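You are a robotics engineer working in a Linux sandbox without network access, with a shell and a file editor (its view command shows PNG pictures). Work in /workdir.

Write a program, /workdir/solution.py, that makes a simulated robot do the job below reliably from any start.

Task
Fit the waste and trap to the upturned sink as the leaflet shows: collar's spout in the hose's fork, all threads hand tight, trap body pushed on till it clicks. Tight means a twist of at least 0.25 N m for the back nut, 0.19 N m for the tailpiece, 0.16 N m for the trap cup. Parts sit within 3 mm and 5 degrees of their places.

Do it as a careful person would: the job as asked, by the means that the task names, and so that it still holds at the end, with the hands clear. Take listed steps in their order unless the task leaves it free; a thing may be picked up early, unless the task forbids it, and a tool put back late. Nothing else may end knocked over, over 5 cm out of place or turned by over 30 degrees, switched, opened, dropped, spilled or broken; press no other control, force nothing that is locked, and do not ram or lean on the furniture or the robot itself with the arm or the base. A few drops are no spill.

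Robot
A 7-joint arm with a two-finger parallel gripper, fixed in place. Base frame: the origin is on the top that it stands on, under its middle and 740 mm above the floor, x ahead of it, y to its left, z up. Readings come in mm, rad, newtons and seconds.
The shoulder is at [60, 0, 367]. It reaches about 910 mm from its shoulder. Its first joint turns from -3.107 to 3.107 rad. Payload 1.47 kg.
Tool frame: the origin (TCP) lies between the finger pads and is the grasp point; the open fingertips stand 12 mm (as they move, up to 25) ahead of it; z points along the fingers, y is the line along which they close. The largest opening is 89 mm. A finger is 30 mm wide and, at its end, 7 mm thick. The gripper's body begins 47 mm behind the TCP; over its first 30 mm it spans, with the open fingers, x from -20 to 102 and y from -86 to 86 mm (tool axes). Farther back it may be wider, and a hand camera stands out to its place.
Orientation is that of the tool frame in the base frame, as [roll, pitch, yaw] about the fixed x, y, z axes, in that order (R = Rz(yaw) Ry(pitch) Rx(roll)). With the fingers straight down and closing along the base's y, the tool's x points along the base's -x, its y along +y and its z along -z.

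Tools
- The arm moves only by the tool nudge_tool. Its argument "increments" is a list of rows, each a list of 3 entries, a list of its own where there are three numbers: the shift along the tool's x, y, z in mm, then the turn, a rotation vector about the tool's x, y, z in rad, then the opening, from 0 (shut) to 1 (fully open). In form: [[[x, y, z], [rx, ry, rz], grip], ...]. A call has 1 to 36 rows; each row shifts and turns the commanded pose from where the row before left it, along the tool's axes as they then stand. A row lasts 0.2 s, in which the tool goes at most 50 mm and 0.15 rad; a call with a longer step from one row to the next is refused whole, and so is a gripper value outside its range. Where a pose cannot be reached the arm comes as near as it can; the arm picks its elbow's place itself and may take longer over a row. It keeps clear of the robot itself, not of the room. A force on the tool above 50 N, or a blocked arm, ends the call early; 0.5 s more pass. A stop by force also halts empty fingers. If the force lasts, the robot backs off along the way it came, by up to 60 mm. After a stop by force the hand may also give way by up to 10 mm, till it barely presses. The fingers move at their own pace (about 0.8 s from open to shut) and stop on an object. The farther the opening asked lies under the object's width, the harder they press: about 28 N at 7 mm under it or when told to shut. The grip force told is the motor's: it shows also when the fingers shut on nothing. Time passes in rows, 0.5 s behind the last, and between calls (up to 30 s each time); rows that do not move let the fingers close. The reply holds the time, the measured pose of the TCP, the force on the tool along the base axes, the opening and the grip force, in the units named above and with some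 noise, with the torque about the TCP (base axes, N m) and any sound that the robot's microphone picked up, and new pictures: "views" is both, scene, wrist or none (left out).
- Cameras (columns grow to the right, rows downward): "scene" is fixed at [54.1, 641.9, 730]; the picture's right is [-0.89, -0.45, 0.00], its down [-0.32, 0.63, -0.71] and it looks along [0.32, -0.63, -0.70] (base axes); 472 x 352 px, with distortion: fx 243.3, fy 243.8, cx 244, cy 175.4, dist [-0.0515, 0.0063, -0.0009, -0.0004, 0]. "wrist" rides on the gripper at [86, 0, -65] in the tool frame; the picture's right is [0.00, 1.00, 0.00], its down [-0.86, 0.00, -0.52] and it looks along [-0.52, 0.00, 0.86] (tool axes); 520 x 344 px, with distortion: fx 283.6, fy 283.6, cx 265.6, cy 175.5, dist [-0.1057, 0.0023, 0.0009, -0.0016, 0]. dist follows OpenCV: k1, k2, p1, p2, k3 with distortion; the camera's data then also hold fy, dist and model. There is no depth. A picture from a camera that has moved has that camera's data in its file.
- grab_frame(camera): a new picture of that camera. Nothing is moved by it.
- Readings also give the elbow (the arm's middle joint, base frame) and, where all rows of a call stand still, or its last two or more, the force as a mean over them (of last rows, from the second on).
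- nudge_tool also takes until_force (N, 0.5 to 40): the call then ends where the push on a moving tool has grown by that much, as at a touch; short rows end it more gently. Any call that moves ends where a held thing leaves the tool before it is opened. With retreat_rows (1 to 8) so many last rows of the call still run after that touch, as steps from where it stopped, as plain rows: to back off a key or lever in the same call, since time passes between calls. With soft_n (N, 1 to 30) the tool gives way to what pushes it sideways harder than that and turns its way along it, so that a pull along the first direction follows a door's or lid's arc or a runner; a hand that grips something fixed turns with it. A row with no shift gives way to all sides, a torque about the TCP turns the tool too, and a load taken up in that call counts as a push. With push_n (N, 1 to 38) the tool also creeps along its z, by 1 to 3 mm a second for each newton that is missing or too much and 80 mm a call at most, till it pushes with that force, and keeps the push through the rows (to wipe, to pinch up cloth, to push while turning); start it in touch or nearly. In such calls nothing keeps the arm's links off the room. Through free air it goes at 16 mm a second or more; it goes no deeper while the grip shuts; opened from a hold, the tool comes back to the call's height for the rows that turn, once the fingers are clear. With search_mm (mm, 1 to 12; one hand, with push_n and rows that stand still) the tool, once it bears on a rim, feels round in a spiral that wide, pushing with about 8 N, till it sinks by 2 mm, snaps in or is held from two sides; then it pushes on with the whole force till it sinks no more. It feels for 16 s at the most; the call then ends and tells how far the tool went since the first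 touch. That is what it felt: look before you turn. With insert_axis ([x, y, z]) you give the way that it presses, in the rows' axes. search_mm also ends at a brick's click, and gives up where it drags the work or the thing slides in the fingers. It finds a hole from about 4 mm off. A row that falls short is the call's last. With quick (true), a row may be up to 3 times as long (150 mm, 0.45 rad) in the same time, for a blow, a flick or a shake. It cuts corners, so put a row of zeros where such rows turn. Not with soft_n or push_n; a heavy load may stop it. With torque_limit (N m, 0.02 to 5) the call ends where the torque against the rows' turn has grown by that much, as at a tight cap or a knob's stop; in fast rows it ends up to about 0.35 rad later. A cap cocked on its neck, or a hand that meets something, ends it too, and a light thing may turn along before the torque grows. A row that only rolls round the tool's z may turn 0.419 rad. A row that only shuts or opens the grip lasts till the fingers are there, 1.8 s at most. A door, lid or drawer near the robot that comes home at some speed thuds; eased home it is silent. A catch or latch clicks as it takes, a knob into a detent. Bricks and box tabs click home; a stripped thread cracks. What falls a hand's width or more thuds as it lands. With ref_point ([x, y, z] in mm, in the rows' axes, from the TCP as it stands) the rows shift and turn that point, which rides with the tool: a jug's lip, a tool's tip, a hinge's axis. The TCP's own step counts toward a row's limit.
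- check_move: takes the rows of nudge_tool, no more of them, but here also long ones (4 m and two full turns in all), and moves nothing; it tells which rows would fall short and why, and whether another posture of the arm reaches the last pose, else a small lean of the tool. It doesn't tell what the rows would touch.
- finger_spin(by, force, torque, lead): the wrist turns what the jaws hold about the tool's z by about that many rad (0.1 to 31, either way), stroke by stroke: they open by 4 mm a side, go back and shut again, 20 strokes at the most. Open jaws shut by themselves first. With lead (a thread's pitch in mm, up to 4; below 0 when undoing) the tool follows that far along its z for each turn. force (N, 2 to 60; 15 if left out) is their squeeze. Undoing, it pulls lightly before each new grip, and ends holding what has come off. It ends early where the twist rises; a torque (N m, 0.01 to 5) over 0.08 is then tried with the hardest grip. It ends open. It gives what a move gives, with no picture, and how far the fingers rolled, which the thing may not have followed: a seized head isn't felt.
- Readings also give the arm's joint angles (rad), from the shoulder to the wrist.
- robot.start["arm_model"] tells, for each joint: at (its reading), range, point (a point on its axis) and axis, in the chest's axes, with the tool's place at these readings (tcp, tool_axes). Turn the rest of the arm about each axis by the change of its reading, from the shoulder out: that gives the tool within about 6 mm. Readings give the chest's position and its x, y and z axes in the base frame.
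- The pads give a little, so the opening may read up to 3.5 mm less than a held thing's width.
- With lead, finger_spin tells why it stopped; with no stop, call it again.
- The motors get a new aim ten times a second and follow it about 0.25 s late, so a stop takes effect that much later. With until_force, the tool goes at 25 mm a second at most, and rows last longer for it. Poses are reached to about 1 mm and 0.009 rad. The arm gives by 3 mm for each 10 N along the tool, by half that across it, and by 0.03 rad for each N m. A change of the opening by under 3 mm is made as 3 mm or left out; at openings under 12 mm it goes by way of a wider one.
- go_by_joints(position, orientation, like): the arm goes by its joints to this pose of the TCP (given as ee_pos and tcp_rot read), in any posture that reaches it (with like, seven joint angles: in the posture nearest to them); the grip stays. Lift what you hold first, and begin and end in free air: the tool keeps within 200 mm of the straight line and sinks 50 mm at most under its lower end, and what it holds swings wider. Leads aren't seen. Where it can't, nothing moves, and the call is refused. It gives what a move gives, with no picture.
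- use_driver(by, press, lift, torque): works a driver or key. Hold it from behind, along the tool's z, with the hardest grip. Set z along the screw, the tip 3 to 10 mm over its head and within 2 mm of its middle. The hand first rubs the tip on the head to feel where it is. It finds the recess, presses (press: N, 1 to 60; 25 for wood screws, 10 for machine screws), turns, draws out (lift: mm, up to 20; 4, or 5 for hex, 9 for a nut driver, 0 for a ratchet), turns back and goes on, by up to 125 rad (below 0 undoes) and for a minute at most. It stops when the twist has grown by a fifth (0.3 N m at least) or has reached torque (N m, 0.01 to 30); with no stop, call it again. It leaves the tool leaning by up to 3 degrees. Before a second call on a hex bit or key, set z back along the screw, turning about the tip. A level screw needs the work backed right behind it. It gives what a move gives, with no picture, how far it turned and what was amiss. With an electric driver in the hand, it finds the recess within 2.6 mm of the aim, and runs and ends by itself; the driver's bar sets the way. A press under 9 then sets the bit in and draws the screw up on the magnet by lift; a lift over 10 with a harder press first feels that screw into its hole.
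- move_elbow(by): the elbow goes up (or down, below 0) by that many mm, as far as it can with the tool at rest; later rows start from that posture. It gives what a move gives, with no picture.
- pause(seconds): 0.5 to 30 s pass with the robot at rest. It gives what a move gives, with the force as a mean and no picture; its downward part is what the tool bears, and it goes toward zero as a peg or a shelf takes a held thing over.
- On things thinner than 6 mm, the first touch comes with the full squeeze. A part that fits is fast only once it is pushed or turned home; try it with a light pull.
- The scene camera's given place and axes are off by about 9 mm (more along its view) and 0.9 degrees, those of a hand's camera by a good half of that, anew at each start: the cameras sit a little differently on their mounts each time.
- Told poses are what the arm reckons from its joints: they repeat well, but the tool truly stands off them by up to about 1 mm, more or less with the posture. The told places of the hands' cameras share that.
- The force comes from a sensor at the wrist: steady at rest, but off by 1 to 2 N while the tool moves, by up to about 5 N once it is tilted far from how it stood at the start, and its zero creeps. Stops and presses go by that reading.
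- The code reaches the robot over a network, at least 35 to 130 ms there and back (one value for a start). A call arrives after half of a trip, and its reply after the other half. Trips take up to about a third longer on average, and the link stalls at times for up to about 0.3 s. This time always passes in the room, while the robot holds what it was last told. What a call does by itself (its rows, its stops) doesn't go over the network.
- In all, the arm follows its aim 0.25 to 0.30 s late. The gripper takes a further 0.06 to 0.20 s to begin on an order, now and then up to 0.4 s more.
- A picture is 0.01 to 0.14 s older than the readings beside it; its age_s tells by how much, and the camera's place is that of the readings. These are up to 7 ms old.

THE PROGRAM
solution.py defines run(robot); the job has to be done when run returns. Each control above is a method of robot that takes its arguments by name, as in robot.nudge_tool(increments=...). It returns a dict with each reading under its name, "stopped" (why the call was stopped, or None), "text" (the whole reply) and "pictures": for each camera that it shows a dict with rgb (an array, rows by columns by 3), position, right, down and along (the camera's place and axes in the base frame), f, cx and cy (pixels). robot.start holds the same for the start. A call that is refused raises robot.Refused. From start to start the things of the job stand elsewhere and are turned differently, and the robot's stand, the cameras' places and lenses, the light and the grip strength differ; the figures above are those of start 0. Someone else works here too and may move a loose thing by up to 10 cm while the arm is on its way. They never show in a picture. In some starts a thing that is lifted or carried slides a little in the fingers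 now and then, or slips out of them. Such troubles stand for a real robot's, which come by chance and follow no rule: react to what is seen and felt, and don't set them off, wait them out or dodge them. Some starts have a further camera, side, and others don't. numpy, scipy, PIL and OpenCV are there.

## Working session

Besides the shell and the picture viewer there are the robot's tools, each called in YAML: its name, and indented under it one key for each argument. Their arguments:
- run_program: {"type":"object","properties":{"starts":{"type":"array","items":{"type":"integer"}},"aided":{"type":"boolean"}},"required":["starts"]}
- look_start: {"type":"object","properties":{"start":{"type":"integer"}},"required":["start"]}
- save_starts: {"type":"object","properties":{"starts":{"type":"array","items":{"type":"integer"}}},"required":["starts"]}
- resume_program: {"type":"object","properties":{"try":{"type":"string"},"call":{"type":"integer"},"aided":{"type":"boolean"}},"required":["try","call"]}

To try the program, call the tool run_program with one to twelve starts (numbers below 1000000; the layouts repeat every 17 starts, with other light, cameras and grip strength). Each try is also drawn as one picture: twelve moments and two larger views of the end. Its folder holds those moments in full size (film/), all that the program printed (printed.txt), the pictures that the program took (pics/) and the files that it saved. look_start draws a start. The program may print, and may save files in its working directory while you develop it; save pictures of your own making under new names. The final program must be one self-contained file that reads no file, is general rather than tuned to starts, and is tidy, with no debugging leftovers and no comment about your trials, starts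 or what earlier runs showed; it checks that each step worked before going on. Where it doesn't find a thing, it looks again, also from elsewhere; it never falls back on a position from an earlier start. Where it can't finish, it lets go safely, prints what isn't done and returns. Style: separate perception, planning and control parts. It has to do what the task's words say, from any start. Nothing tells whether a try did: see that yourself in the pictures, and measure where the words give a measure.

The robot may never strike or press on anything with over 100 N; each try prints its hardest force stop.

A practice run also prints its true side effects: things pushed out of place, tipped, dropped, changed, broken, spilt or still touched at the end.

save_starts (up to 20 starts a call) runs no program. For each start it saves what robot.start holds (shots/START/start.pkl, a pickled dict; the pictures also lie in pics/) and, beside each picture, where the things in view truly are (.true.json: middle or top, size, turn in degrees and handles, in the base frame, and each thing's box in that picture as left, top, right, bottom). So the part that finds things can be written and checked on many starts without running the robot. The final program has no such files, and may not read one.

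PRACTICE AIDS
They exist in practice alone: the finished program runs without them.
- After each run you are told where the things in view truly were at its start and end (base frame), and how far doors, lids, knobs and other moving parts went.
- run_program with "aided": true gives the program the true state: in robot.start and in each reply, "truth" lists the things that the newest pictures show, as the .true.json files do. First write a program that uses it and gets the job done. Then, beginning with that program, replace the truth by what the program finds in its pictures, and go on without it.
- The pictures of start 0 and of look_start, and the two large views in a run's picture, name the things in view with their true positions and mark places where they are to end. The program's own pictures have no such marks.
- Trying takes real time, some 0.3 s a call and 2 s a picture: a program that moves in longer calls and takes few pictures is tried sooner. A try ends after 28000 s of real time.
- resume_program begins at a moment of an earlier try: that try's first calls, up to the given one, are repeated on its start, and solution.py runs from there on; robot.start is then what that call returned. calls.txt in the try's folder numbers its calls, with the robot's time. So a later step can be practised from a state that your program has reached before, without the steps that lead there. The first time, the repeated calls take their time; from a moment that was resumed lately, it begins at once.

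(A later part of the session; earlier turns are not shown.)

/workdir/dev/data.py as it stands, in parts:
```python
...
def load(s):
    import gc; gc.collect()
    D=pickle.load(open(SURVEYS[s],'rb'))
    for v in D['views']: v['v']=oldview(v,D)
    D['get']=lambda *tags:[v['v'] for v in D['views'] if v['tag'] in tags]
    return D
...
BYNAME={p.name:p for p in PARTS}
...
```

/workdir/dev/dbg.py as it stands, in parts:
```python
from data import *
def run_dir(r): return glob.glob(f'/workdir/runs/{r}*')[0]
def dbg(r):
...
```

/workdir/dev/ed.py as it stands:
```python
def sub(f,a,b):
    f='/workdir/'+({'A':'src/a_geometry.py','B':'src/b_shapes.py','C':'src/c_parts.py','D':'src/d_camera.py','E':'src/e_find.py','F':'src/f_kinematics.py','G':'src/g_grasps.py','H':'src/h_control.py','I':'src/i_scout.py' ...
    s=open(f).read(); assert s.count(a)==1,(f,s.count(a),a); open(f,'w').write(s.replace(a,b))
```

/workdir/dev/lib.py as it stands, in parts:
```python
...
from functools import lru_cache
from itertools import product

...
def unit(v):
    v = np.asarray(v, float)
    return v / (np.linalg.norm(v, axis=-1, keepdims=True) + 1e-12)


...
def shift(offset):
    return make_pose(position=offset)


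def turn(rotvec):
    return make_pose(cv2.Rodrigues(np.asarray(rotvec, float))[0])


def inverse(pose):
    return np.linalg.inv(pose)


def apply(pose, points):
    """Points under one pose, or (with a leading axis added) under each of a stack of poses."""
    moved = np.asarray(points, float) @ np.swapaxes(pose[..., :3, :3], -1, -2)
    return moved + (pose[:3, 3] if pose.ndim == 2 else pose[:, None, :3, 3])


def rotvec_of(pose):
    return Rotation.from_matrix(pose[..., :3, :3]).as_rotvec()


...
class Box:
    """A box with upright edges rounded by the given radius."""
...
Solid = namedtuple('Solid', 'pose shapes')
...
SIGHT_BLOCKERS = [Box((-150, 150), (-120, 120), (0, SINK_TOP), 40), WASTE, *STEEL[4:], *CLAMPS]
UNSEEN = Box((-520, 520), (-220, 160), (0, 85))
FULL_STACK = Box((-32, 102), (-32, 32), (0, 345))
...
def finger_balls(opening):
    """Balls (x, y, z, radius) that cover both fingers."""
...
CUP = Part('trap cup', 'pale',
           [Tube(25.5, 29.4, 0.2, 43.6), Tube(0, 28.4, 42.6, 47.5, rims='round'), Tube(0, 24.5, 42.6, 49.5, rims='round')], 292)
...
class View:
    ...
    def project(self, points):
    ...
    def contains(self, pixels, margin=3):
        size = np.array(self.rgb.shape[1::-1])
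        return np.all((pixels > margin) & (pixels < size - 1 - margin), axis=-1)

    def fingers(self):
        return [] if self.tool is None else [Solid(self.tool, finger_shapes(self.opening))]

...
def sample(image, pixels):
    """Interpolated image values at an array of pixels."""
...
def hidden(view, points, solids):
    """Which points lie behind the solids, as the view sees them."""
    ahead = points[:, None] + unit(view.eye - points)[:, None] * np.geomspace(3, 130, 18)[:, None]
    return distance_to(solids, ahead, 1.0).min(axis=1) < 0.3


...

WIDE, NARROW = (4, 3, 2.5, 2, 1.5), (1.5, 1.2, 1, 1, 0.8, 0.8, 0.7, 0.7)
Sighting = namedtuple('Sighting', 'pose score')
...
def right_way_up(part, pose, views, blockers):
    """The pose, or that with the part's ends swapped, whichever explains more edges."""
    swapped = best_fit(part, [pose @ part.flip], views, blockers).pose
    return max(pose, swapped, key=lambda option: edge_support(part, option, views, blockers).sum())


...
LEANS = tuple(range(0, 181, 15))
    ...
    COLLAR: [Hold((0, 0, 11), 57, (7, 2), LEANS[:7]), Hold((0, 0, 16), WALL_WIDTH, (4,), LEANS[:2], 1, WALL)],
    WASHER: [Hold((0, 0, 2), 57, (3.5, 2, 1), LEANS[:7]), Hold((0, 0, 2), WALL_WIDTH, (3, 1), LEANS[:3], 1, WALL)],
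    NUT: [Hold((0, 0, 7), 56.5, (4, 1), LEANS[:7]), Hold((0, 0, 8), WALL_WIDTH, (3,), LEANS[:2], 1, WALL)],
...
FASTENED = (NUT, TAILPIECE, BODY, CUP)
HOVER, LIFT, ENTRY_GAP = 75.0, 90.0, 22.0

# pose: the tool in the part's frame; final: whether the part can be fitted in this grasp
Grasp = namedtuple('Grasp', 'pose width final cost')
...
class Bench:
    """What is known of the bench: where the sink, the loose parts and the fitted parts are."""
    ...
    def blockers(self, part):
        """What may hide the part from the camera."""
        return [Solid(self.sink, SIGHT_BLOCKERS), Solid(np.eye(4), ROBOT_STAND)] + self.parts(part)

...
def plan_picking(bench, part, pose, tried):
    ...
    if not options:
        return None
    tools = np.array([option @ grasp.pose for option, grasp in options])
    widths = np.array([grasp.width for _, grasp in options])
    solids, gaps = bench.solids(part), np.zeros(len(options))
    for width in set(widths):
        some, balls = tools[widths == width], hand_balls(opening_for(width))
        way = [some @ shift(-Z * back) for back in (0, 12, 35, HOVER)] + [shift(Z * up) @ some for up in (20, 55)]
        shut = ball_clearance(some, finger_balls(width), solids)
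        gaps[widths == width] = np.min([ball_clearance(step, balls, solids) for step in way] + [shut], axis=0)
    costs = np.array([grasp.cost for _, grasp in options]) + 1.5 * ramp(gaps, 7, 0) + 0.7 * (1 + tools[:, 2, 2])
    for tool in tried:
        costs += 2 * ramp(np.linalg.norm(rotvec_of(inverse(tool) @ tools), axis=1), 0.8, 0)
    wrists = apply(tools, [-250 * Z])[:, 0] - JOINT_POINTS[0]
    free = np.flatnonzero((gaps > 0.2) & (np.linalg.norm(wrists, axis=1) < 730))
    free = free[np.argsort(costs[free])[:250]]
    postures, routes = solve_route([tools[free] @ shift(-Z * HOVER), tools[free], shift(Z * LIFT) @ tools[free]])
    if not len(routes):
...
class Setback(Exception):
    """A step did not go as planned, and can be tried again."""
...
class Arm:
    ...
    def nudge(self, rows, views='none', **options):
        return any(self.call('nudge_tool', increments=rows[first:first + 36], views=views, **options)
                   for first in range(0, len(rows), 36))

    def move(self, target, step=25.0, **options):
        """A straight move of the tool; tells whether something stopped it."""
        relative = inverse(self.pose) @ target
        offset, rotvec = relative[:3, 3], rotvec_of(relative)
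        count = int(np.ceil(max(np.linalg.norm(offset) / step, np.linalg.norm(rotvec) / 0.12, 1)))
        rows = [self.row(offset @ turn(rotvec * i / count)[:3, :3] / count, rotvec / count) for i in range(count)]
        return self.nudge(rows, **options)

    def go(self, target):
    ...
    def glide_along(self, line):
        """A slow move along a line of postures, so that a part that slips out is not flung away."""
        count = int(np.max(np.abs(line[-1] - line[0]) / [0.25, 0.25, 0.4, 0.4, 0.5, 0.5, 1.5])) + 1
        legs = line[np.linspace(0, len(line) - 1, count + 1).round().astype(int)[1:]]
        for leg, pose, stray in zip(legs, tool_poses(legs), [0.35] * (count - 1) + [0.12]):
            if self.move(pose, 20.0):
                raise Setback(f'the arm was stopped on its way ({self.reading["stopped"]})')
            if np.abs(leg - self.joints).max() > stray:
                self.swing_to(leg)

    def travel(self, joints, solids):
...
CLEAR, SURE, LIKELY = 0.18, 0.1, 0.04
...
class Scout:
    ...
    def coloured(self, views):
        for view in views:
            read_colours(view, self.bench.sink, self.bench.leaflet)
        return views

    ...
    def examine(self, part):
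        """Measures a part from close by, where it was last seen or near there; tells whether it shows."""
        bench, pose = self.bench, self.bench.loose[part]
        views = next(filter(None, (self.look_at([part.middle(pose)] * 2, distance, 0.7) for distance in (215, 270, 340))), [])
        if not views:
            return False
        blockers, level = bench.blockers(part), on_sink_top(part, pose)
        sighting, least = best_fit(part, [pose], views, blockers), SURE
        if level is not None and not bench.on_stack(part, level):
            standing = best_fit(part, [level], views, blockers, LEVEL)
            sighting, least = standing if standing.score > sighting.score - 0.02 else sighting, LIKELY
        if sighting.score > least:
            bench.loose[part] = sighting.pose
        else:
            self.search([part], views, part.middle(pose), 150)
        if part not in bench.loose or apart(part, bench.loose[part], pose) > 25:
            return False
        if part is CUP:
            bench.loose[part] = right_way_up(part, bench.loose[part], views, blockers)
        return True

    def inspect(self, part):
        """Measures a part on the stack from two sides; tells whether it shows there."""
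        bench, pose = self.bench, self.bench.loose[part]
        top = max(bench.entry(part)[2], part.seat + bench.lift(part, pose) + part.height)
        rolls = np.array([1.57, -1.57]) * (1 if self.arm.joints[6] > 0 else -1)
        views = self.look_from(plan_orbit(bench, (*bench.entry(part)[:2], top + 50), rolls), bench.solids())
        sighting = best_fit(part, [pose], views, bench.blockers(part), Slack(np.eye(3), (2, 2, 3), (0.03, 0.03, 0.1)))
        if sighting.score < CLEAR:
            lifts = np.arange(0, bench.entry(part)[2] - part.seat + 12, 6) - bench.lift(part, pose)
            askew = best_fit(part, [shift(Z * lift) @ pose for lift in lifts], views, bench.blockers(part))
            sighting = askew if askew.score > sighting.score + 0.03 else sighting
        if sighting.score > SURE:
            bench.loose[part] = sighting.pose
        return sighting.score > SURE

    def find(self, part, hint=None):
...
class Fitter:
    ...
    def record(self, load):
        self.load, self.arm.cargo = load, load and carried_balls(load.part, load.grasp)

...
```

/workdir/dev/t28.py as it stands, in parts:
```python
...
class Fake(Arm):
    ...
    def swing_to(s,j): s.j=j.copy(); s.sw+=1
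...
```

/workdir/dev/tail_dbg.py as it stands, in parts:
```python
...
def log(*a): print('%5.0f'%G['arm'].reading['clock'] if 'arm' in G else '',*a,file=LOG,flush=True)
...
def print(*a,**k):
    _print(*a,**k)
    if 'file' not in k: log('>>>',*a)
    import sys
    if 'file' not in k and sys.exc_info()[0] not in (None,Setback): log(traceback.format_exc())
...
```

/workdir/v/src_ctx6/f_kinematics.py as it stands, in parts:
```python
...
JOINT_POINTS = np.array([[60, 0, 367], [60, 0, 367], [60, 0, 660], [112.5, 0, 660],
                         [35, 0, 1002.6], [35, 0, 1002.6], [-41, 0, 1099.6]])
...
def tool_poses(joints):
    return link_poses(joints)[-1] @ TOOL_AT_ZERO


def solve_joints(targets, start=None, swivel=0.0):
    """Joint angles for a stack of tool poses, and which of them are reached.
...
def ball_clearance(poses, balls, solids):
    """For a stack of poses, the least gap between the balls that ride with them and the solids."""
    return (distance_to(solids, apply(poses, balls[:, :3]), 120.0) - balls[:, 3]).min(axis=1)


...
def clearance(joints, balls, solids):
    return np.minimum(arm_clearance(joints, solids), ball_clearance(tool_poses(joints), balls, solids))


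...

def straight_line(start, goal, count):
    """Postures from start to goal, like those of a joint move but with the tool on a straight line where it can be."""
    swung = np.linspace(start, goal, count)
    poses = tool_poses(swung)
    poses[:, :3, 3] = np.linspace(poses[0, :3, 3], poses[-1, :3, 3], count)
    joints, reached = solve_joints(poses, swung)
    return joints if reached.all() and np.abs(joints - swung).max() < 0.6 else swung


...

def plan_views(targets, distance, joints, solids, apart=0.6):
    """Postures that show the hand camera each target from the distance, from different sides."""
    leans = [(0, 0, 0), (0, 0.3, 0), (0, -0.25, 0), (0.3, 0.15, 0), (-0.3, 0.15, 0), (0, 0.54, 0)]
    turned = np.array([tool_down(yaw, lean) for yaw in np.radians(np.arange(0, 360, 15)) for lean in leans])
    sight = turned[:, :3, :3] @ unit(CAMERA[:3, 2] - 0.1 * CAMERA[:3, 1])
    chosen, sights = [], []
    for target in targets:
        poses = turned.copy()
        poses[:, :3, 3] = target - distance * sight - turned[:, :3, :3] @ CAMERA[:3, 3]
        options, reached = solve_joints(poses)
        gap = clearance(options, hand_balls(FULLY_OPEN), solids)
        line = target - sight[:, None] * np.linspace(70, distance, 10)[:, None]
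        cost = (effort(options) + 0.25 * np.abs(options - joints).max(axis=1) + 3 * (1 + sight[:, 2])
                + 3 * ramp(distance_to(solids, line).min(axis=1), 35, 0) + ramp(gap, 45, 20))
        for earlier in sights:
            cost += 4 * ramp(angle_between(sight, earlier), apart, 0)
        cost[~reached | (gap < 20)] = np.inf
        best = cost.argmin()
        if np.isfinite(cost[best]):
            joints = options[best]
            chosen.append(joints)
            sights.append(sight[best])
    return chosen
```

```bash
cd /workdir; grep -v "  twist" runs/042_start34/log.txt | grep -n "washer" | cut -c1-200; echo; grep -A12 "DROP trap body" runs/042_start34/log.txt | cut -c1-200 | head -20;  grep -B6 -A6 "DROP trap body" runs/042_start27/log.txt | cut -c1-200
```

```text
10:   92   6:survey+ fibre washer 0.39 err [ 1.3 -0.5 -1.6] tilt 1.4/0 true [393.0, -192.0, 28.0] moved [-0.1  0.6 -0.3] [1.1 0.7 0. ]
73:  420   39:examine fibre washer 0.38 err [ 0.6 -0.2  0.5] tilt 1.2/0 true [393.0, -192.0, 28.0] moved [-0.6  0.3  2. ] [-2.1 -0.6  0.2]
74:  420 PICK #219 fibre washer final True w 57 gc 0.4 lean 15 tilt 16 cost 1.7 [-0.4  0.3 -0.   2.3 -0.2  0.8 -0.4] 2.7s
75:  426   40:recheck fibre washer 0.37 err [0.1 0.1 0.1] tilt 0.4/0 true [393.0, -192.0, 28.0] moved [-0.6  0.3 -0.4] [ 0.7 -0.2 -0. ]
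78:  437   41:in_hand fibre washer 0.24 err [-0.3  0.2 -0.3] tilt 0.8/0 true [392.0, -191.0, 118.0] moved [-0.4  0.   0.7] [-0.  -0.4  0.3]
80:  447 DROP fibre washer [ -9.2  -7.2 238.3]
81:  449 >>> fibre washer: let go for a test
83:  462   42:inspect fibre washer 0.09 err [-67.5  26.3  34.7] tilt 0.6/0 true [360.0, 73.0, 134.0] moved [-1.9  2.5 -1.3] [ 0.2 -0.4  0. ]
84:  462   43:inspect fibre washer 0.14 err [-67.6  28.4  42.6] tilt 18.4/0 true [360.0, 73.0, 134.0] (7 guesses, 0.7s)
87:  484   44:inspect fibre washer 0.16 err [-70.7  36.6  34.7] tilt 0.7/0 true [360.0, 73.0, 134.0] moved [-0.9 -0.5 -1.3] [ 0.2  0.7 -0. ]
88:  484   45:inspect fibre washer 0.16 err [-69.8  36.6  36.5] tilt 4.4/0 true [360.0, 73.0, 134.0] (7 guesses, 1.2s)
89:  484 >>> fibre washer: fitted

 1093 DROP trap body [200.  -68.4 360.8]
 1094    #542 nudge_tool {} [359.4 310.1 361.1] F [0.7, 1.2, 0.2] T [-0.17, 0.09, 0.02] w 34.3 heard: thud, thud
 1094 >>> trap body: let go for a test
 1098    #545 nudge_tool {'until_force': 12} [360.2 312.8 390.9] F [0.5, 1.1, -0.1] T [-0.15, 0.06, 0.03] w 59.3 
 1113   77:survey+ trap body 0.00 err [-623.2 -491.8  767.9] tilt 155.1/90 yaw 74.1/129.0 true [631.0, 916.0, -715.0] (8 guesses, 3.8s)
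 1113   78:survey+ trap body -0.03 err [-437.2 -624.8  774.8] tilt 26.0/90 yaw 4.4/129.0 true [631.0, 916.0, -715.0] (8 guesses, 4.0s)
 1137   79:survey_sink+ trap body -0.04 err [-251.9 -885.3  870.1] tilt 85.4/90 yaw 80.1/129.0 true [631.0, 916.0, -715.0] (8 guesses, 3.6s)
 1137   80:survey_sink+ trap body -0.02 err [-253.1 -886.2  868.2] tilt 74.8/90 yaw 92.1/129.0 true [631.0, 916.0, -715.0] (8 guesses, 2.8s)
 1160   81:survey+ trap body -0.07 err [-245.8 -619.7  773.5] tilt 177.5/90 yaw -9.0/129.0 true [631.0, 916.0, -715.0] (8 guesses, 3.5s)
 1160   82:survey+ trap body -0.06 err [-254.4 -620.   766.2] tilt 50.6/90 yaw -10.3/129.0 true [631.0, 916.0, -715.0] (8 guesses, 3.6s)
 1186   83:survey+ trap body 0.00 err [-650.9 -634.9  761.5] tilt 169.9/90 yaw -122.2/129.0 true [631.0, 916.0, -715.0] (8 guesses, 4.1s)
 1186   84:survey+ trap body -0.02 err [-663.6 -643.   757.9] tilt 65.5/90 yaw -173.8/129.0 true [631.0, 916.0, -715.0] (8 guesses, 4.8s)
 1212   85:survey+ trap body 0.04 err [-654.3 -324.3  742.6] tilt 172.7/90 yaw 86.1/129.0 true [631.0, 916.0, -715.0] (8 guesses, 3.1s)
 1178    #606 nudge_tool {'until_force': 5} [699.6 178.7  56.2] F [0.1, -0.3, -0.4] T [0.05, 0.02, 0.0] w 62.0 
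 1181    #608 nudge_tool {'until_force': 12} [700.1 179.   81.6] F [0.2, 0.1, -1.3] T [0.03, 0.04, 0.0] w 52.0 
 1184   88:in_hand trap body 0.16 err [-0.3 -0.1 -0.3] tilt 87.3/88 yaw -33.6/-34.0 true [707.0, 128.0, 133.0] moved [0.3 0.2 1.5] [ 0.  -0.1 -0.3]
 1184   89:in_hand trap body 0.17 err [1.1 0.7 0.5] tilt 87.2/88 yaw -32.2/-34.0 true [707.0, 128.0, 133.0] (24 guesses, 2.1s)
 1184 PLACE #610 ((-108, 0, 133.0), array([-0.2, -0. , -0. ,  2.4, -0. ,  0.7,  0.9]), np.float64(4.0))
 1197    #616 nudge_tool {} [566.4  30.6 302.5] F [0.3, -0.4, -0.3] T [0.05, 0.05, -0.01] w 60.8 heard: thud
 1197 DROP trap body [ 61.8 -39.  302.5]
 1198    #617 nudge_tool {} [566.3  30.5 302.3] F [0.2, -0.5, -0.4] T [0.07, 0.03, -0.01] w 36.8 heard: thud
 1198 >>> trap body: let go for a test
 1202    #620 nudge_tool {'until_force': 12} [567.2  30.4 331.6] F [0.4, -0.6, -0.5] T [0.08, 0.07, -0.01] w 62.0 
 1216   90:survey_sink+ trap body -0.07 err [-129.3  153.1  903.5] tilt 95.4/90 yaw -57.5/-76.0 true [561.0, -61.0, -715.0] (8 guesses, 3.7s)
 1216   91:survey_sink+ trap body -0.05 err [-93.1 137.6 884.5] tilt 41.6/90 yaw 57.6/-76.0 true [561.0, -61.0, -715.0] (8 guesses, 3.7s)
 1242   92:survey_sink+ trap body 0.08 err [-202.4  378.5  756.5] tilt 51.2/90 yaw 111.3/-76.0 true [561.0, -61.0, -715.0] (8 guesses, 2.8s)
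```

```bash
cd /workdir; grep -A8 "DROP overflow" runs/042_start22/log.txt | cut -c1-200; echo; grep -A14 "DROP fibre" runs/042_start27/log.txt | cut -c1-200;  echo; grep -B12 "DROP fibre" runs/042_start31/log.txt | cut -c1-200; grep -B2 -A4 "DROP back" runs/042_start31/log.txt | cut -c1-200
```

```text
  239 DROP overflow collar [-182.9  -29.1  235.1]
  241 >>> overflow collar: let go for a test
  245    #132 nudge_tool {'until_force': 12} [369.2 -23.6 265.4] F [-0.3, -0.6, 0.4] T [0.11, -0.05, -0.02] w 68.0 
  263   21:survey+ overflow collar 0.03 err [-166.3   18.1    9.2] tilt 54.7/90 yaw 77.1/-16.0 true [424.0, -352.0, 24.0] (8 guesses, 2.4s)
  263   22:survey+ overflow collar 0.01 err [-179.4    6.9   -7.1] tilt 57.4/90 yaw -157.2/-16.0 true [424.0, -352.0, 24.0] (8 guesses, 2.4s)
  286   23:survey_sink+ overflow collar 0.05 err [-254.8  435.7    8.6] tilt 64.0/90 yaw 47.5/-16.0 true [424.0, -352.0, 24.0] (8 guesses, 1.3s)
  286   24:survey_sink+ overflow collar 0.05 err [-255.3  430.9    7.8] tilt 58.3/90 yaw -63.0/-16.0 true [424.0, -352.0, 24.0] (8 guesses, 1.6s)
  302   25:examine overflow collar -0.14 err [-253.1  432.7    5.6] tilt 55.2/90 yaw -60.1/-16.0 true [424.0, -352.0, 24.0] moved [ 2.2  1.8 -2.2] [-2.9  2.6  1.1]
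  302   26:examine+ overflow collar 0.23 err [-331.4  589.5   19.2] tilt 60.3/90 yaw -86.0/-16.0 true [424.0, -352.0, 24.0] (8 guesses, 1.0s)

  434 DROP fibre washer [-13.1  12.3 282. ]
  435 >>> fibre washer: let go for a test
  439    #226 nudge_tool {'until_force': 12} [484.2  12.8 311.5] F [0.2, -0.2, -0.3] T [0.03, 0.05, -0.02] w 68.0 
  453   37:survey_sink+ fibre washer 0.38 err [ 0.1 -0.2  0. ] tilt 1.0/0 true [404.0, -7.0, 134.0] moved [-0.1  0.3  0. ] [-1.1 -0.4 -0. ]
  462   38:examine fibre washer 0.42 err [-0.1 -0.2 -0.4] tilt 0.5/0 true [404.0, -7.0, 134.0] moved [-0.3 -0.  -0.4] [ 1.3 -0.3  0. ]
  462   39:examine fibre washer 0.42 err [-0.1 -0.2 -0.3] tilt 0.2/0 true [404.0, -7.0, 134.0] moved [-0.3 -0.  -0.9] [ 0.1 -0.2 -0.4]
  462 PICK #240 fibre washer None None 1.7s
  462 >>> fibre washer: the hand cannot get at it
  469    #243 nudge_tool {'until_force': 12} [426.6  32.2 287.8] F [-0.1, 0.0, 0.4] T [0.01, -0.03, -0.01] w 78.8 
  476   40:examine fibre washer 0.41 err [-0.1 -0.5 -0.2] tilt 0.3/0 true [404.0, -7.0, 134.0] moved [ 0.  -0.3  0.2] [-0.2 -0.1 -0. ]
  476   41:examine fibre washer 0.41 err [-0.1 -0.4 -0.2] tilt 0.1/0 true [404.0, -7.0, 134.0] moved [ 0.  -0.2 -0.8] [-0.  -0.1 -0.2]
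  476 PICK #248 fibre washer None None 1.8s
  476 >>> fibre washer: the hand cannot get at it
  482    #251 nudge_tool {'until_force': 12} [443.2 -29.5 286.3] F [0.6, -0.3, -0.5] T [0.04, 0.11, -0.01] w 88.8 
  489   42:examine fibre washer 0.39 err [-0.   0.1 -0.1] tilt 1.0/0 true [404.0, -7.0, 134.0] moved [0.1 0.6 0.1] [-0.8 -0.4  0. ]

  394 >>> fibre washer: the fingers hold 43 mm, not 57
  394    #206 nudge_tool {} [389.5  95.1  45.9] F [-0.6, -0.2, 1.0] T [0.1, -0.1, 0.01] w 43.2 stopped in row 1: the held thing left the tool; the commanded pose is now the measured one
  398    #208 nudge_tool {'until_force': 12} [384.9  95.   75.9] F [-0.9, -0.3, 0.1] T [0.07, -0.13, 0.01] w 54.0 
  406   32:examine fibre washer -0.26 err [19.3 15.9  2.2] tilt 16.2/9 true [374.0, 81.0, 24.0] moved [1.2 3.  1.9] [-2.6 -6.8 -0.2]
  406   33:examine+ fibre washer 0.41 err [-0.   0.2  0.9] tilt 9.0/9 true [374.0, 81.0, 24.0] moved [0.6 0.3 0. ] [-1.5  0.9 -0.2]
  406 PICK #213 fibre washer final True w 57 gc 0.4 lean 15 tilt 6 cost 2.0 [ 0.2  0.1  0.   2.6  0.   0.5 -0.1] 1.8s
  412   34:recheck fibre washer 0.36 err [-0.   0.2  0.8] tilt 9.1/9 true [374.0, 81.0, 24.0] moved [-0.  -0.  -0.1] [-0.3 -0.1 -0.1]
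  418    #219 nudge_tool {'until_force': 5} [376.3  80.5  43.2] F [-0.7, -0.3, 0.2] T [0.05, -0.1, 0.01] w 68.0 
  421    #221 nudge_tool {'until_force': 12} [376.3  80.8  68.1] F [-0.5, -0.2, 0.1] T [0.05, -0.06, 0.0] w 57.2 
  424   35:in_hand fibre washer 0.25 err [-0.9 -0.8 -0.1] tilt 8.2/9 true [374.0, 81.0, 114.0] moved [-1.1  0.1  1.5] [-0.3 -0.6  1.9]
  424 PLACE #223 (None, array([ 1.1,  0.3,  0. ,  1.9,  0. ,  1.2, -0. ]), np.float64(0.3))
  432    #229 nudge_tool {} [328.  274.4 232.6] F [-0.6, -0.4, 0.1] T [0.08, -0.08, 0.01] w 67.3 heard: thud
  432 DROP fibre washer [-135.6  -37.5  232.6]
  571   48:in_hand back nut 0.22 err [0.1 0.5 0.4] tilt 0.6/0 true [210.0, 122.0, 114.0] moved [-0.5 -0.2  0.4] [-0.2 -0.3  1. ]
  571 PLACE #309 (None, array([ 1.1,  0.3,  0. ,  1.9,  0. ,  1.2, -0. ]), np.float64(0.0))
  579 DROP back nut [-143.7   38.1  235.6]
  580 >>> back nut: let go for a test
  584    #318 nudge_tool {'until_force': 12} [259.4 270.6 265.5] F [-0.7, -0.3, 0.1] T [0.07, -0.08, 0.01] w 67.3 
  600   49:survey_sink+ back nut -1.00  (0 guesses, 0.0s)
  600   50:survey_sink+ back nut -1.00  (0 guesses, 0.0s)
```

```bash
cd /workdir; for f in runs/0[234]*/log.txt; do awk -v F=$f '/PICK #/{p=$0; gsub(/\[.*/,"",p)} /until_force.: 5/{t0=$1; at=$0; sub(/^[^\[]*/,"",at); sub(/ F .*/,"",at)} /held thing left|does not show between/ && !/>>>.*stopped/{l=$0; sub(/^[^\[]*/,"",l); sub(/ F .*/,"",l); print F, substr(p,1,60), "| grip at", at, "| +" $1-t0 "s", l}' $f; done | sed 's/runs\///; s/\/log.txt//; s/  */ /g' | cut -c1-200; grep -n -B8 "fingers hold 44" runs/042_start31/log.txt | cut -c1-200;  grep -n -B6 "fingers hold 43" runs/042_start31/log.txt | cut -c1-200
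```

```text
026_start1 621 PICK #277 trap body final True w 57 lean 0 tilt 1 cost | grip at | +639s 
026_start1 769 PICK #358 trap cup final True w 57.5 lean 0 tilt 1 cos | grip at | +785s 
026_start1 804 PICK #378 trap cup final True w 57.5 lean 0 tilt 0 cos | grip at | +833s 
027_start10 486 PICK #218 tailpiece final False w 39 lean 30 tilt 30 c | grip at | +504s 
030_start15 208 PICK #99 fibre washer final True w 57 lean 15 tilt 8 c | grip at [ 442.9 -200.8 43. ] | +1s [ 445. -205.1 53.8]
031_start13 267 PICK #133 back nut final True w 56.5 gc 0.0 lean 0 til | grip at [ 383.9 -268.8 24.5] | +9s [449.3 -34.8 215.6]
035_start5 220 PICK #107 fibre washer final True w 57 gc 0.0 lean 0 t | grip at [ 457.6 -175.1 44.5] | +5s [ 457. -174.6 134.6]
038_start12 669 PICK #298 trap body final False w 48.5 gc 5.6 lean 90 | grip at [ 689.3 -342. 64.7] | +20s [ 384.1 -357.2 382.6]
039_start13 118 PICK #51 waste seal final True w 11.5 gc 0.0 lean 0 ti | grip at [ 298.1 -141.4 44.9] | +10s [306.3 -88.3 228.1]
039_start3 103 PICK #50 waste seal final True w 11.5 gc 0.0 lean 0 ti | grip at [ 364.1 -161.1 54.9] | +12s [361. -23.3 240.6]
039_start3 160 PICK #83 waste seal final False w 11.5 gc 6.1 lean 15 | grip at [418.7 -98.2 51.2] | +3s [419.1 -98.7 67.6]
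039_start3 209 PICK #113 waste seal final False w 11.5 gc 6.1 lean 15 | grip at [442.9 -86.9 46.5] | +9s [399.7 -25.8 212.7]
039_start3 595 PICK #341 fibre washer final True w 57 gc 0.0 lean 0 t | grip at [341.1 51.8 151.7] | +8s [341.4 102.4 241.2]
040_start30 313 PICK #152 back nut final True w 56.5 gc 0.0 lean 0 til | grip at [ 383.1 -267.8 25.8] | +14s [365.2 -70.6 222.5]
040_start48 279 PICK #142 fibre washer final True w 57 gc 0.0 lean 0 t | grip at [392.9 95.4 42.7] | +3s [391.7 95.4 48. ]
042_start31 350 PICK #182 fibre washer final True w 57 gc 1.4 lean 0 t | grip at [393.8 95.7 45.1] | +4s [390.4 95.3 50.7]
042_start31 378 PICK #198 fibre washer final True w 57 gc 1.4 lean 0 t | grip at [389.3 94.1 44.7] | +3s [389.6 95.2 45.8]
042_start31 378 PICK #198 fibre washer final True w 57 gc 1.4 lean 0 t | grip at [389.3 94.1 44.7] | +3s [389.5 95.1 45.9]
57-  328    #170 nudge_tool {'until_force': 4} [289.7 410.1 176.3] F [-0.5, 0.0, 0.7] T [0.03, -0.08, 0.0] w 58.0 stopped in row 32: TOUCH
58-  331    #172 nudge_tool {'until_force': 12} [289.2 409.6 206.8] F [-0.4, -0.4, 0.1] T [0.06, -0.03, -0.02] w 68.0 
59-  341   27:inspect overflow collar 0.25 err [ 0.1 -0.1 -0. ] tilt 0.7/0 yaw 89.8/90.0 true [289.0, 423.0, 157.0] moved [-0.5 -0.7 -0.1] [ 0.7 -0.7 -0.6]
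60-  341 >>> overflow collar: fitted
61-  350   28:examine fibre washer 0.37 err [-0.3 -0.3  0.5] tilt 8.9/9 true [396.0, 95.0, 24.0] moved [ 0.3 -0.6  1.7] [ 0.7 -1.2  0.1]
62-  350 PICK #182 fibre washer final True w 57 gc 1.4 lean 0 tilt 9 cost 3.3 [ 0.3  0.   0.   2.8 -0.4  0.2 -0.9] 2.3s
63-  356   29:recheck fibre washer 0.35 err [-0.1 -0.   0.6] tilt 8.3/9 true [396.0, 95.0, 24.0] moved [0.3 0.2 0.1] [-0.1  0.6 -0. ]
64-  362    #188 nudge_tool {'until_force': 5} [393.8  95.7  45.1] F [-0.4, -0.2, 0.5] T [0.05, -0.06, 0.01] w 68.0 
65:  363 >>> fibre washer: the fingers hold 44 mm, not 57
67-  370    #193 nudge_tool {'until_force': 12} [386.8  96.3  80.4] F [-0.4, -0.4, 0.3] T [0.08, -0.05, 0.01] w 54.4 
68-  378   30:examine fibre washer 0.39 err [-0.2 -0.5  0.3] tilt 9.0/9 true [392.0, 94.0, 24.0] moved [-4.1 -1.5 -0.3] [-0.  -0.6 -0.1]
69-  378 PICK #198 fibre washer final True w 57 gc 1.4 lean 0 tilt 9 cost 3.3 [ 0.2  0.   0.   2.8 -0.4  0.2  1.5] 2.4s
70-  385   31:recheck fibre washer 0.35 err [ 0.1 -0.1  0.4] tilt 9.0/9 true [392.0, 94.0, 24.0] moved [0.2 0.4 0. ] [-0.3  0.1 -0.1]
71-  391    #204 nudge_tool {'until_force': 5} [389.3  94.1  44.7] F [-0.7, -0.2, 0.3] T [0.06, -0.1, 0.02] w 68.4 
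72-  394    #205 nudge_tool {} [389.6  95.2  45.8] F [-0.6, -0.5, 1.4] T [0.09, -0.08, 0.02] w 43.2 stopped in row 1: the held thing left the tool; the commanded pose is now the measured one
73:  394 >>> fibre washer: the fingers hold 43 mm, not 57
```

```bash
cd /workdir/dev; python3 dbg.py 042_start22 fits 26 24 042_start34:44
```

```text
(no output)
```

View /workdir/v/a.png

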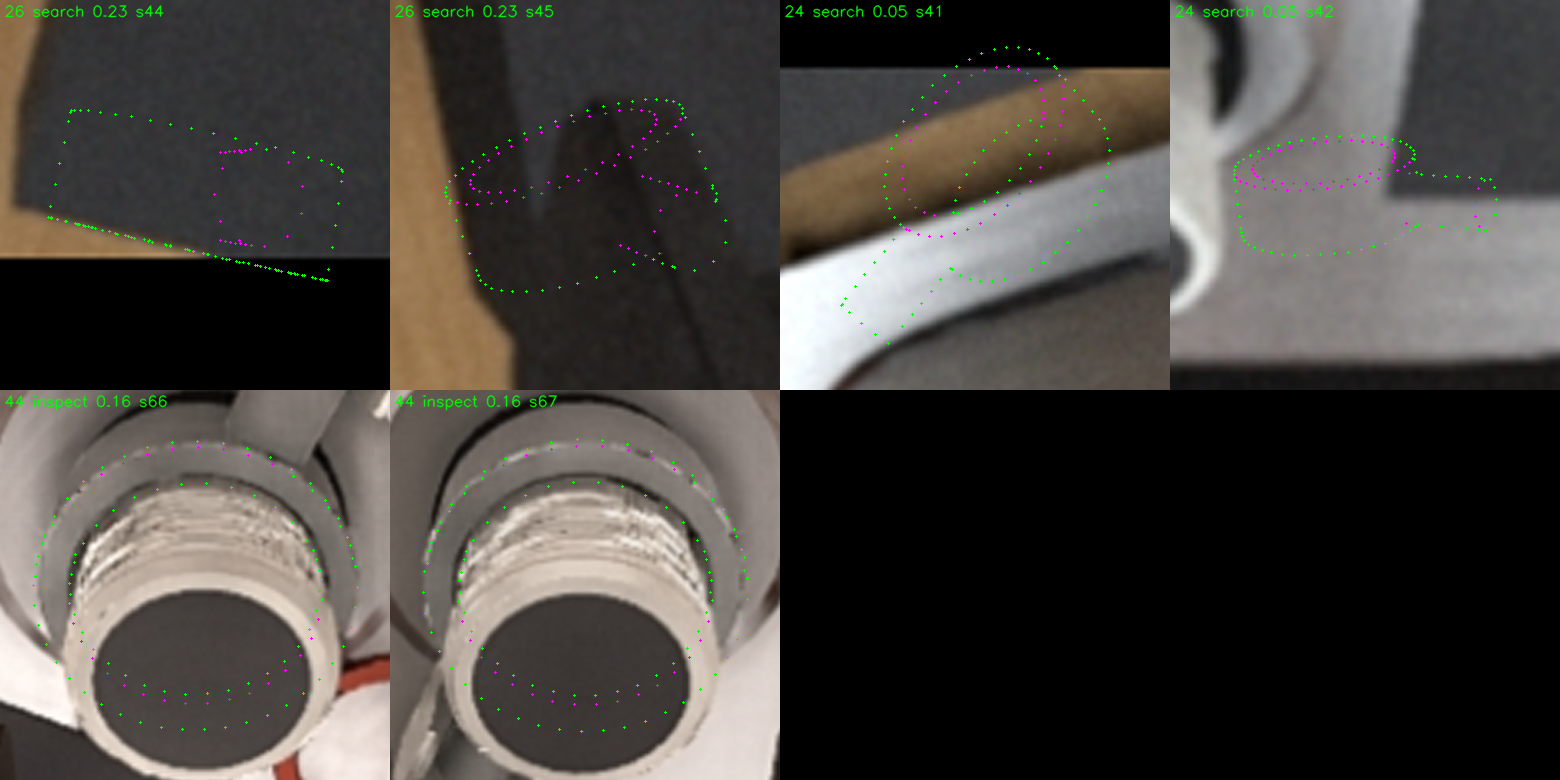

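```bash
cd /workdir/dev; cat > t40.py <<'EOF'
from dbg import *
def colour_match(part, pose, views, blockers):
    points = apply(pose, part.inside); vals=[]
    for view in views:
        pixels = view.project(points)
        seen = view.contains(pixels) & ~hidden(view, points, blockers + view.fingers())
        vals.append(sample(view.shares[part.colour], pixels)[seen])
    v=np.concatenate(vals); return v.sum()/(len(v)+1e-9),len(v)/len(views)
R=[]
for r in sys.argv[2:]:
  for d in sorted(glob.glob(f'/workdir/runs/{r}*')):
    try: D=dbg(d.split('/')[-1])
    except Exception as e: continue
    L={int(l.split()[1].split(':')[0]):l for l in open(d+'/log.txt') if len(l.split())>2 and l.split()[1].split(':')[0].isdigit() and ':' in l.split()[1]}
    cache={}
    for i,f in enumerate(D['fits']):
        if f['score']<0.04 or f['who']=='in_hand' or f['by']=='survey_sink' or 'err [' not in L[i]: continue
        err=np.array(L[i].split('err [')[1].split(']')[0].replace('-',' -').split(),float)
        b=Bench(f['sink']); b.loose={BYNAME[n]:p for n,p in f['others'].items()}; p=BYNAME[f['part']]
        if len(cache)>12: cache={}
        V=[cache.setdefault(n,None) or cache.__setitem__(n,D['view'](n,f['sink'])) or cache[n] for n in f['views']]
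        c,n=colour_match(p,f['pose'],V,b.blockers(p))
        R.append((d[-11:],i,f['who']+':'+f['by']*(f['who']=='search'),p.name,f['score'],np.linalg.norm(err),c,n))
pickle.dump(R,open(sys.argv[1],'wb'))
EOF
export OMP_NUM_THREADS=1; (timeout 570 python3 t40.py /tmp/c1.pkl 037 038 039 &) ; timeout 570 python3 t40.py /tmp/c2.pkl 040 042 035 036; sleep 15; cat > t41.py <<'EOF'
import pickle,numpy as np
R=pickle.load(open('/tmp/c1.pkl','rb'))+pickle.load(open('/tmp/c2.pkl','rb'))
for name in sorted({r[3] for r in R}):
    row='%-16s'%name
    for who in ('inspect:','examine:','recheck:','search:survey','search:examine'):
        T=[r for r in R if r[3]==name and r[2]==who and r[5]<6]
        if T: row+='| %s n%d min %.2f med %.2f vis %.0f '%(who[-8:],len(T),min(r[6] for r in T),np.median([r[6] for r in T]),min(r[7] for r in T))
    print(row)
print('false:')
for r in R:
    if r[5]>=12 and not (r[0].endswith('t22') and r[1]>28): print(r[0],r[1],r[2],r[3],'s %.2f err %.0f col %.2f vis %.0f'%r[4:])
EOF
python3 t41.py
```

```text
Traceback (most recent call last):
  File "/workdir/dev/t40.py", line 17, in <module>
    if f['score']<0.04 or f['who']=='in_hand' or f['by']=='survey_sink' or 'err [' not in L[i]: continue
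                                                 ~^^^^^^
KeyError: 'by'
Traceback (most recent call last):
  File "/workdir/dev/t41.py", line 2, in <module>
    R=pickle.load(open('/tmp/c1.pkl','rb'))+pickle.load(open('/tmp/c2.pkl','rb'))
                  ~~~~^^^^^^^^^^^^^^^^^^^^
FileNotFoundError: [Errno 2] No such file or directory: '/tmp/c1.pkl'
```

```bash
cd /workdir/dev; sed -i "s/f\['by'\]/f.get('by','survey')/g" t40.py; export OMP_NUM_THREADS=1; timeout 570 python3 t40.py /tmp/c1.pkl 037 038 039; python3 t41.py
```

```text
Traceback (most recent call last):
  File "/workdir/dev/t41.py", line 2, in <module>
    R=pickle.load(open('/tmp/c1.pkl','rb'))+pickle.load(open('/tmp/c2.pkl','rb'))
                                                        ~~~~^^^^^^^^^^^^^^^^^^^^
FileNotFoundError: [Errno 2] No such file or directory: '/tmp/c2.pkl'
```

```bash
cd /workdir/dev; export OMP_NUM_THREADS=1; timeout 570 python3 t40.py /tmp/c2.pkl 040 042; python3 t41.py
```

```text
back nut        | inspect: n27 min 0.95 med 0.97 vis 46 | examine: n46 min 0.69 med 0.97 vis 80 | recheck: n32 min 0.81 med 0.96 vis 80 | h:survey n28 min 0.70 med 0.93 vis 46 | :examine n5 min 0.89 med 0.96 vis 63 
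dip tube        | inspect: n17 min 0.90 med 0.96 vis 68 | examine: n16 min 0.70 med 0.87 vis 80 | recheck: n17 min 0.38 med 0.96 vis 74 | h:survey n28 min 0.78 med 0.93 vis 71 | :examine n1 min 0.99 med 0.99 vis 80 
fibre washer    | inspect: n21 min 0.90 med 0.98 vis 44 | examine: n49 min 0.93 med 1.00 vis 80 | recheck: n35 min 0.72 med 1.00 vis 73 | h:survey n28 min 0.85 med 0.95 vis 67 | :examine n4 min 1.00 med 1.00 vis 80 
overflow collar | inspect: n22 min 0.99 med 1.00 vis 41 | examine: n46 min 0.77 med 0.97 vis 76 | recheck: n32 min 0.76 med 0.97 vis 76 | h:survey n27 min 0.92 med 0.98 vis 40 | :examine n2 min 0.99 med 1.00 vis 80 
tailpiece       | inspect: n18 min 0.85 med 0.94 vis 76 | examine: n34 min 0.72 med 0.96 vis 80 | recheck: n30 min 0.62 med 0.94 vis 79 | h:survey n25 min 0.78 med 0.97 vis 60 | :examine n3 min 0.65 med 0.87 vis 72 
trap body       | inspect: n27 min 0.93 med 0.99 vis 74 | examine: n19 min 0.83 med 0.99 vis 80 | recheck: n31 min 0.95 med 0.99 vis 73 | h:survey n28 min 0.77 med 0.98 vis 32 
trap cup        | inspect: n16 min 0.92 med 1.00 vis 74 | examine: n26 min 0.63 med 0.99 vis 80 | recheck: n25 min 0.77 med 0.99 vis 80 | h:survey n24 min 0.78 med 0.95 vis 56 | :examine n2 min 0.85 med 0.89 vis 80 
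waste seal      | inspect: n40 min 0.78 med 0.94 vis 46 | examine: n36 min 0.64 med 0.92 vis 64 | recheck: n35 min 0.44 med 0.97 vis 50 | h:survey n31 min 0.57 med 0.70 vis 40 
false:
038_start12 48 search:survey trap body s 0.06 err 34 col 0.93 vis 20
038_start12 52 search:survey trap body s 0.07 err 649 col 0.89 vis 46
039_start12 63 search:survey tailpiece s 0.07 err 911 col 1.00 vis 60
039_start12 65 search:survey tailpiece s 0.23 err 832 col 0.25 vis 0
039_start19 149 inspect: trap cup s 0.10 err 37 col 0.92 vis 77
039_start19 153 level_fit: trap cup s 0.09 err 92 col 0.70 vis 7
039_start19 154 inspect: trap cup s 0.15 err 93 col 0.90 vis 8
039_start19 155 inspect: trap cup s 0.19 err 94 col 0.98 vis 4
039_start19 156 inspect: trap cup s 0.22 err 94 col 0.86 vis 6
039_start19 157 inspect: trap cup s 0.21 err 94 col 0.99 vis 4
039_start19 158 inspect: trap cup s 0.22 err 94 col 0.83 vis 4
/039_start3 117 search:survey tailpiece s 0.06 err 1628 col 0.90 vis 80
042_start22 26 search:examine overflow collar s 0.23 err 677 col 0.94 vis 14
042_start27 24 inspect: overflow collar s 0.05 err 327 col 0.86 vis 46
042_start27 25 examine: overflow collar s 0.07 err 323 col 0.81 vis 42
042_start27 26 search:examine overflow collar s 0.26 err 111 col 1.00 vis 14
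042_start27 94 search:survey trap body s 0.07 err 983 col 0.89 vis 65
042_start27 95 search:survey trap body s 0.08 err 938 col 0.92 vis 77
042_start27 99 search:survey trap body s 0.04 err 874 col 0.92 vis 73
042_start27 101 search:survey trap body s 0.07 err 1127 col 0.91 vis 52
042_start27 102 search:survey trap body s 0.08 err 1127 col 0.91 vis 52
042_start27 115 search:survey trap body s 0.08 err 947 col 0.93 vis 80
042_start27 116 search:survey trap body s 0.10 err 945 col 0.94 vis 80
042_start34 24 search:examine overflow collar s 0.05 err 617 col 1.00 vis 62
042_start34 42 inspect: fibre washer s 0.09 err 80 col 0.00 vis 36
042_start34 43 inspect: fibre washer s 0.14 err 85 col 0.00 vis 36
042_start34 44 inspect: fibre washer s 0.16 err 87 col 0.00 vis 47
042_start34 45 inspect: fibre washer s 0.16 err 87 col 0.00 vis 48
042_start34 102 search:survey trap body s 0.08 err 1054 col 0.95 vis 36
```

```bash
cd /workdir/dev; cat > e7.py <<'EOF'
from ed import sub
import re
sub('G','shut = ball_clearance(some, finger_balls(width), solids)\n','shut = ball_clearance(some, finger_balls(width), solids) + GIVE\n')
sub('G','HOVER, LIFT, ENTRY_GAP = 75.0, 90.0, 22.0','HOVER, LIFT, ENTRY_GAP = 75.0, 90.0, 22.0\n# How far the arm gives without harm when the closing fingertips bear on something.\nGIVE = 2.0')
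sub('G','57, (3.5, 2, 1), LEANS[:7])','57, (3.5, 2), LEANS[:7])')
sub('G','WALL_WIDTH, (3, 1), LEANS[:3]','WALL_WIDTH, (3, 1.5), LEANS[:3]')
sub('E','''WIDE, NARROW =''','''def shown_share(part, pose, views, blockers):
    """How much of the part, in that pose, the views show in its own colour."""
    points, shares = apply(pose, part.inside), []
    for view in views:
        pixels = view.project(points)
        seen = view.contains(pixels) & ~hidden(view, points, blockers + view.fingers())
        shares.append(sample(view.shares[part.colour], pixels) * seen)
    return np.mean(shares)


WIDE, NARROW =''')
sub('I','''        if part is CUP:
            bench.loose[part] = right_way_up(part, bench.loose[part], views, blockers)
        return True
''','''        if part is CUP:
            bench.loose[part] = right_way_up(part, bench.loose[part], views, blockers)
        return self.borne_out(part, bench.loose.pop(part), views)

    def borne_out(self, part, pose, views):
        """Records the pose if the views show enough of the part's colour there; tells whether they do."""
        shown = shown_share(part, pose, self.coloured(views), self.bench.blockers(part)) > 0.25
        if shown:
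            self.bench.loose[part] = pose
        return shown
''')
sub('I','''        if sighting.score > SURE:
            bench.loose[part] = sighting.pose
        return sighting.score > SURE
''','''        return sighting.score > SURE and self.borne_out(part, sighting.pose, views)
''')
s=open('../src/f_kinematics.py').read()
a=s.index('def straight_line'); b=s.index('def plan_views')
s=s[:a]+'''def low_lines(start, goal, balls, solids):
    """Lines of postures on which the tool rises only where it has to: on a straight track, or that of a joint move."""
    swung = np.linspace(start, goal, 25)
    for straight in (True, False):
        poses = tool_poses(swung)
        track, ends = poses[:, :2, 3], poses[[0, -1], 2, 3]
        if straight:
            track[:] = np.linspace(track[0], track[-1], len(track))
        floor = np.full(len(track), ends.min())
        for height in np.arange(ends.min(), ends.max() + 150, 12):
            poses[:, 2, 3] = height
            floor[ball_clearance(poses, balls, solids + [Solid(np.eye(4), [CLUTTER])]) < 22] = height + 12
        floor[[0, -1]] = np.maximum(floor[[0, -1]], ends)
        poses[:, 2, 3] = np.max(floor - 1.5 * np.linalg.norm(track[:, None] - track, axis=2), axis=1)
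        joints, reached = solve_joints(poses, swung)
        if reached.all() and np.abs(np.diff(joints, axis=0)).max() < 0.35:
            yield [np.vstack([np.linspace(start, joints[0], 3), joints[1:-1], np.linspace(joints[-1], goal, 3)])]


def joint_lines(start, goal):
    """Lines of postures for a joint move, direct or by way of higher stops, the shortest first."""
    options = [[], []]
    for vias, end, pose in zip(options, (start, goal), tool_poses(np.array([start, goal]))):
        inward = unit((JOINT_POINTS[0] - pose[:3, 3]) * (1, 1, 0))
        lifts = [shift(Z * up + inward * back) @ pose for up in (45, 90, 150, 250, 350) for back in (0, 0.5 * up)]
        joints, reached = solve_joints(np.array(lifts), end)
        vias += [[]] + [[posture] for posture in joints[reached]]
    paths = [np.array([start, *first, *last, goal]) for first, last in product(*options)]
    paths.sort(key=lambda stops: np.abs(np.diff(stops, axis=0)[:, :6]).max(axis=1).sum() + 0.2 * len(stops))
    for stops in paths:
        yield [np.linspace(a, b, 20) for a, b in zip(stops, stops[1:])]


def plan_path(start, goal, balls, solids, carrying):
    """Lines of postures that lead from start to goal clear of the solids; None if there are none.

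    A carried part goes low where it can, so that it stays on the bench if it slips out.
    """
    start_gap, goal_gap = clearance(np.array([start, goal]), balls, solids)
    if goal_gap < 0:
        return None
    wanted = np.clip(min(start_gap, goal_gap) - 4, 0, 16 if carrying else 30)
    best, best_gap = None, min(wanted, 5)
    for lines in chain(low_lines(start, goal, balls, solids) if carrying else [], joint_lines(start, goal)):
        gaps = clearance(np.vstack(lines), balls, solids)
        getting_out = np.cumprod(gaps < 0)
        gap = np.min(gaps - getting_out * (start_gap - 4))
        if gap >= wanted:
            return lines
        if gap > best_gap:
            best, best_gap = lines, gap
    return best


'''+s[b:]
open('../src/f_kinematics.py','w').write(s)
sub('A','from itertools import product','from itertools import chain, product')
sub('B','''UNSEEN = Box((-520, 520), (-220, 160), (0, 85))''','''# Where loose parts may stand that are not on record.
UNSEEN, CLUTTER = Box((-520, 520), (-220, 160), (0, 85)), Box((-2000, 2000), (-2000, 2000), (0, 75))''')
sub('H','''    def move(self, target, step=25.0, **options):
        """A straight move of the tool; tells whether something stopped it."""
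        relative = inverse(self.pose) @ target
        offset, rotvec = relative[:3, 3], rotvec_of(relative)
        count = int(np.ceil(max(np.linalg.norm(offset) / step, np.linalg.norm(rotvec) / 0.12, 1)))
        rows = [self.row(offset @ turn(rotvec * i / count)[:3, :3] / count, rotvec / count) for i in range(count)]
        return self.nudge(rows, **options)
''','''    def follow(self, targets, step, **options):
        """Straight moves of the tool from pose to pose; tells whether something stopped it."""
        rows = []
        for origin, target in zip([self.pose, *targets], targets):
            relative = inverse(origin) @ target
            offset, rotvec = relative[:3, 3], rotvec_of(relative)
            count = int(np.ceil(max(np.linalg.norm(offset) / step, np.linalg.norm(rotvec) / 0.12, 1)))
            rows += [self.row(offset @ turn(rotvec * i / count)[:3, :3] / count, rotvec / count) for i in range(count)]
        return self.nudge(rows, **options)

    def move(self, target, step=25.0, **options):
        return self.follow([target], step, **options)
''')
sub('H','''        legs = line[np.linspace(0, len(line) - 1, count + 1).round().astype(int)[1:]]
        for leg, pose, stray in zip(legs, tool_poses(legs), [0.35] * (count - 1) + [0.12]):
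            if self.move(pose, 20.0):
                raise Setback(f'the arm was stopped on its way ({self.reading["stopped"]})')
            if np.abs(leg - self.joints).max() > stray:
                self.swing_to(leg)
''','''        for leg, stray in zip(np.array_split(line[1:], count), [0.35] * (count - 1) + [0.12]):
            if self.follow(tool_poses(leg), 20.0):
                raise Setback(f'the arm was stopped on its way ({self.reading["stopped"]})')
            if np.abs(leg[-1] - self.joints).max() > stray:
                self.swing_to(leg[-1])
''')
EOF
python3 e7.py; python3 build.py dbg; cat t28.py; cat t31.py
```

```text
from t5 import *
P={}
for f in ('10','32'): P.update(pickle.load(open(f'/workdir/v/poses{f}.pkl','rb')))
class Fake(Arm):
    def __init__(s,j): s.j=j.copy(); s.reading={'stopped':None}; s.n=0; s.sw=0; s.trace=[]
    joints=property(lambda s:s.j.copy()); pose=property(lambda s:tool_poses(s.j[None])[0])
    def move(s,t,step): s.j=solve_joints(t[None],s.j)[0][0]; s.n+=1; s.trace.append(t[:3,3]); return False
    def swing_to(s,j): s.j=j.copy(); s.sw+=1
for s in eval(sys.argv[1]):
    b=true_bench(s); b.loose={p:P[s,p.name] for p in PARTS}; row='%2d'%s
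    if s==11: b.loose[TAILPIECE]=b.sink@shift((-258,-200,10))@turn(X*.38)
    for p in PARTS:
        k=plan_picking(b,p,b.loose[p],[]); del b.loose[p]
        j=solve_joints((shift(Z*LIFT)@k.pose@k.grasp.pose)[None],k.joints)[0][0]; pl=plan_placing(b,p,k.grasp)
        a=Fake(j); a.cargo=carried_balls(p,k.grasp); t=time.time()
        try: a.travel(pl.joints,b.solids()); tr=np.array(a.trace); row+='|%2d %d z%3.0f v%4.0f %.1f'%(a.n,a.sw,tr[:,2].max(),apply(inverse(b.sink),tr)[:,1].min(),time.time()-t)
        except Setback as e: row+='| NO WAY'
        b.fitted[p]=b.seat(p)
    print(row,flush=True)
# why is a dropped part out of reach?  t31.py SEED
from t30 import *
def why(b,part,pose):
    flip = shift(part.centre) @ turn(X * np.pi) @ shift(-part.centre)
    options = [(option, grasp) for option in [pose] + [pose @ flip] * (part in REVERSIBLE) for grasp in grasps_on(part) if (option @ grasp.pose)[2, 2] < -0.15]
    if not options: return 'no options'
    tools = np.array([option @ grasp.pose for option, grasp in options]); widths = np.array([grasp.width for _, grasp in options])
    solids, gaps = b.solids(part), np.zeros(len(options))
    for width in set(widths):
        some, balls = tools[widths == width], hand_balls(opening_for(width))
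        way = [some @ shift(-Z * back) for back in (0, 12, 35, HOVER)] + [shift(Z * up) @ some for up in (20, 55)]
        gaps[widths == width] = np.min([ball_clearance(step, balls, solids) for step in way], axis=0)
    free=np.flatnonzero(gaps>.2)
    if not len(free): return 'n %d best gap %.1f'%(len(options),gaps.max())
    postures, routes = solve_route([tools[free] @ shift(-Z * HOVER), tools[free], shift(Z * LIFT) @ tools[free]])
    return 'n %d free %d reached %d clear %d'%(len(options),len(free),len(set(routes)),len(set(routes[np.isfinite(strain(postures,solids))])) if len(routes) else 0)
if __name__=='__main__':
  for seed in sys.argv[1:]:
    C=pickle.load(open('/workdir/v/drops%s.pkl'%seed,'rb')); bad=[]
    for i,(n,s,pose) in enumerate(C):
        p=BYNAME[n]; b=bench_for(p,s); b.loose[p]=b.sink@pose
        if plan_picking(b,p,b.loose[p],[]) is None: bad.append(i); print(i,n,s,p.middle(pose).round(),'axis',pose[:3,2].round(1),why(b,p,b.loose[p]),flush=True)
    print(bad)
```

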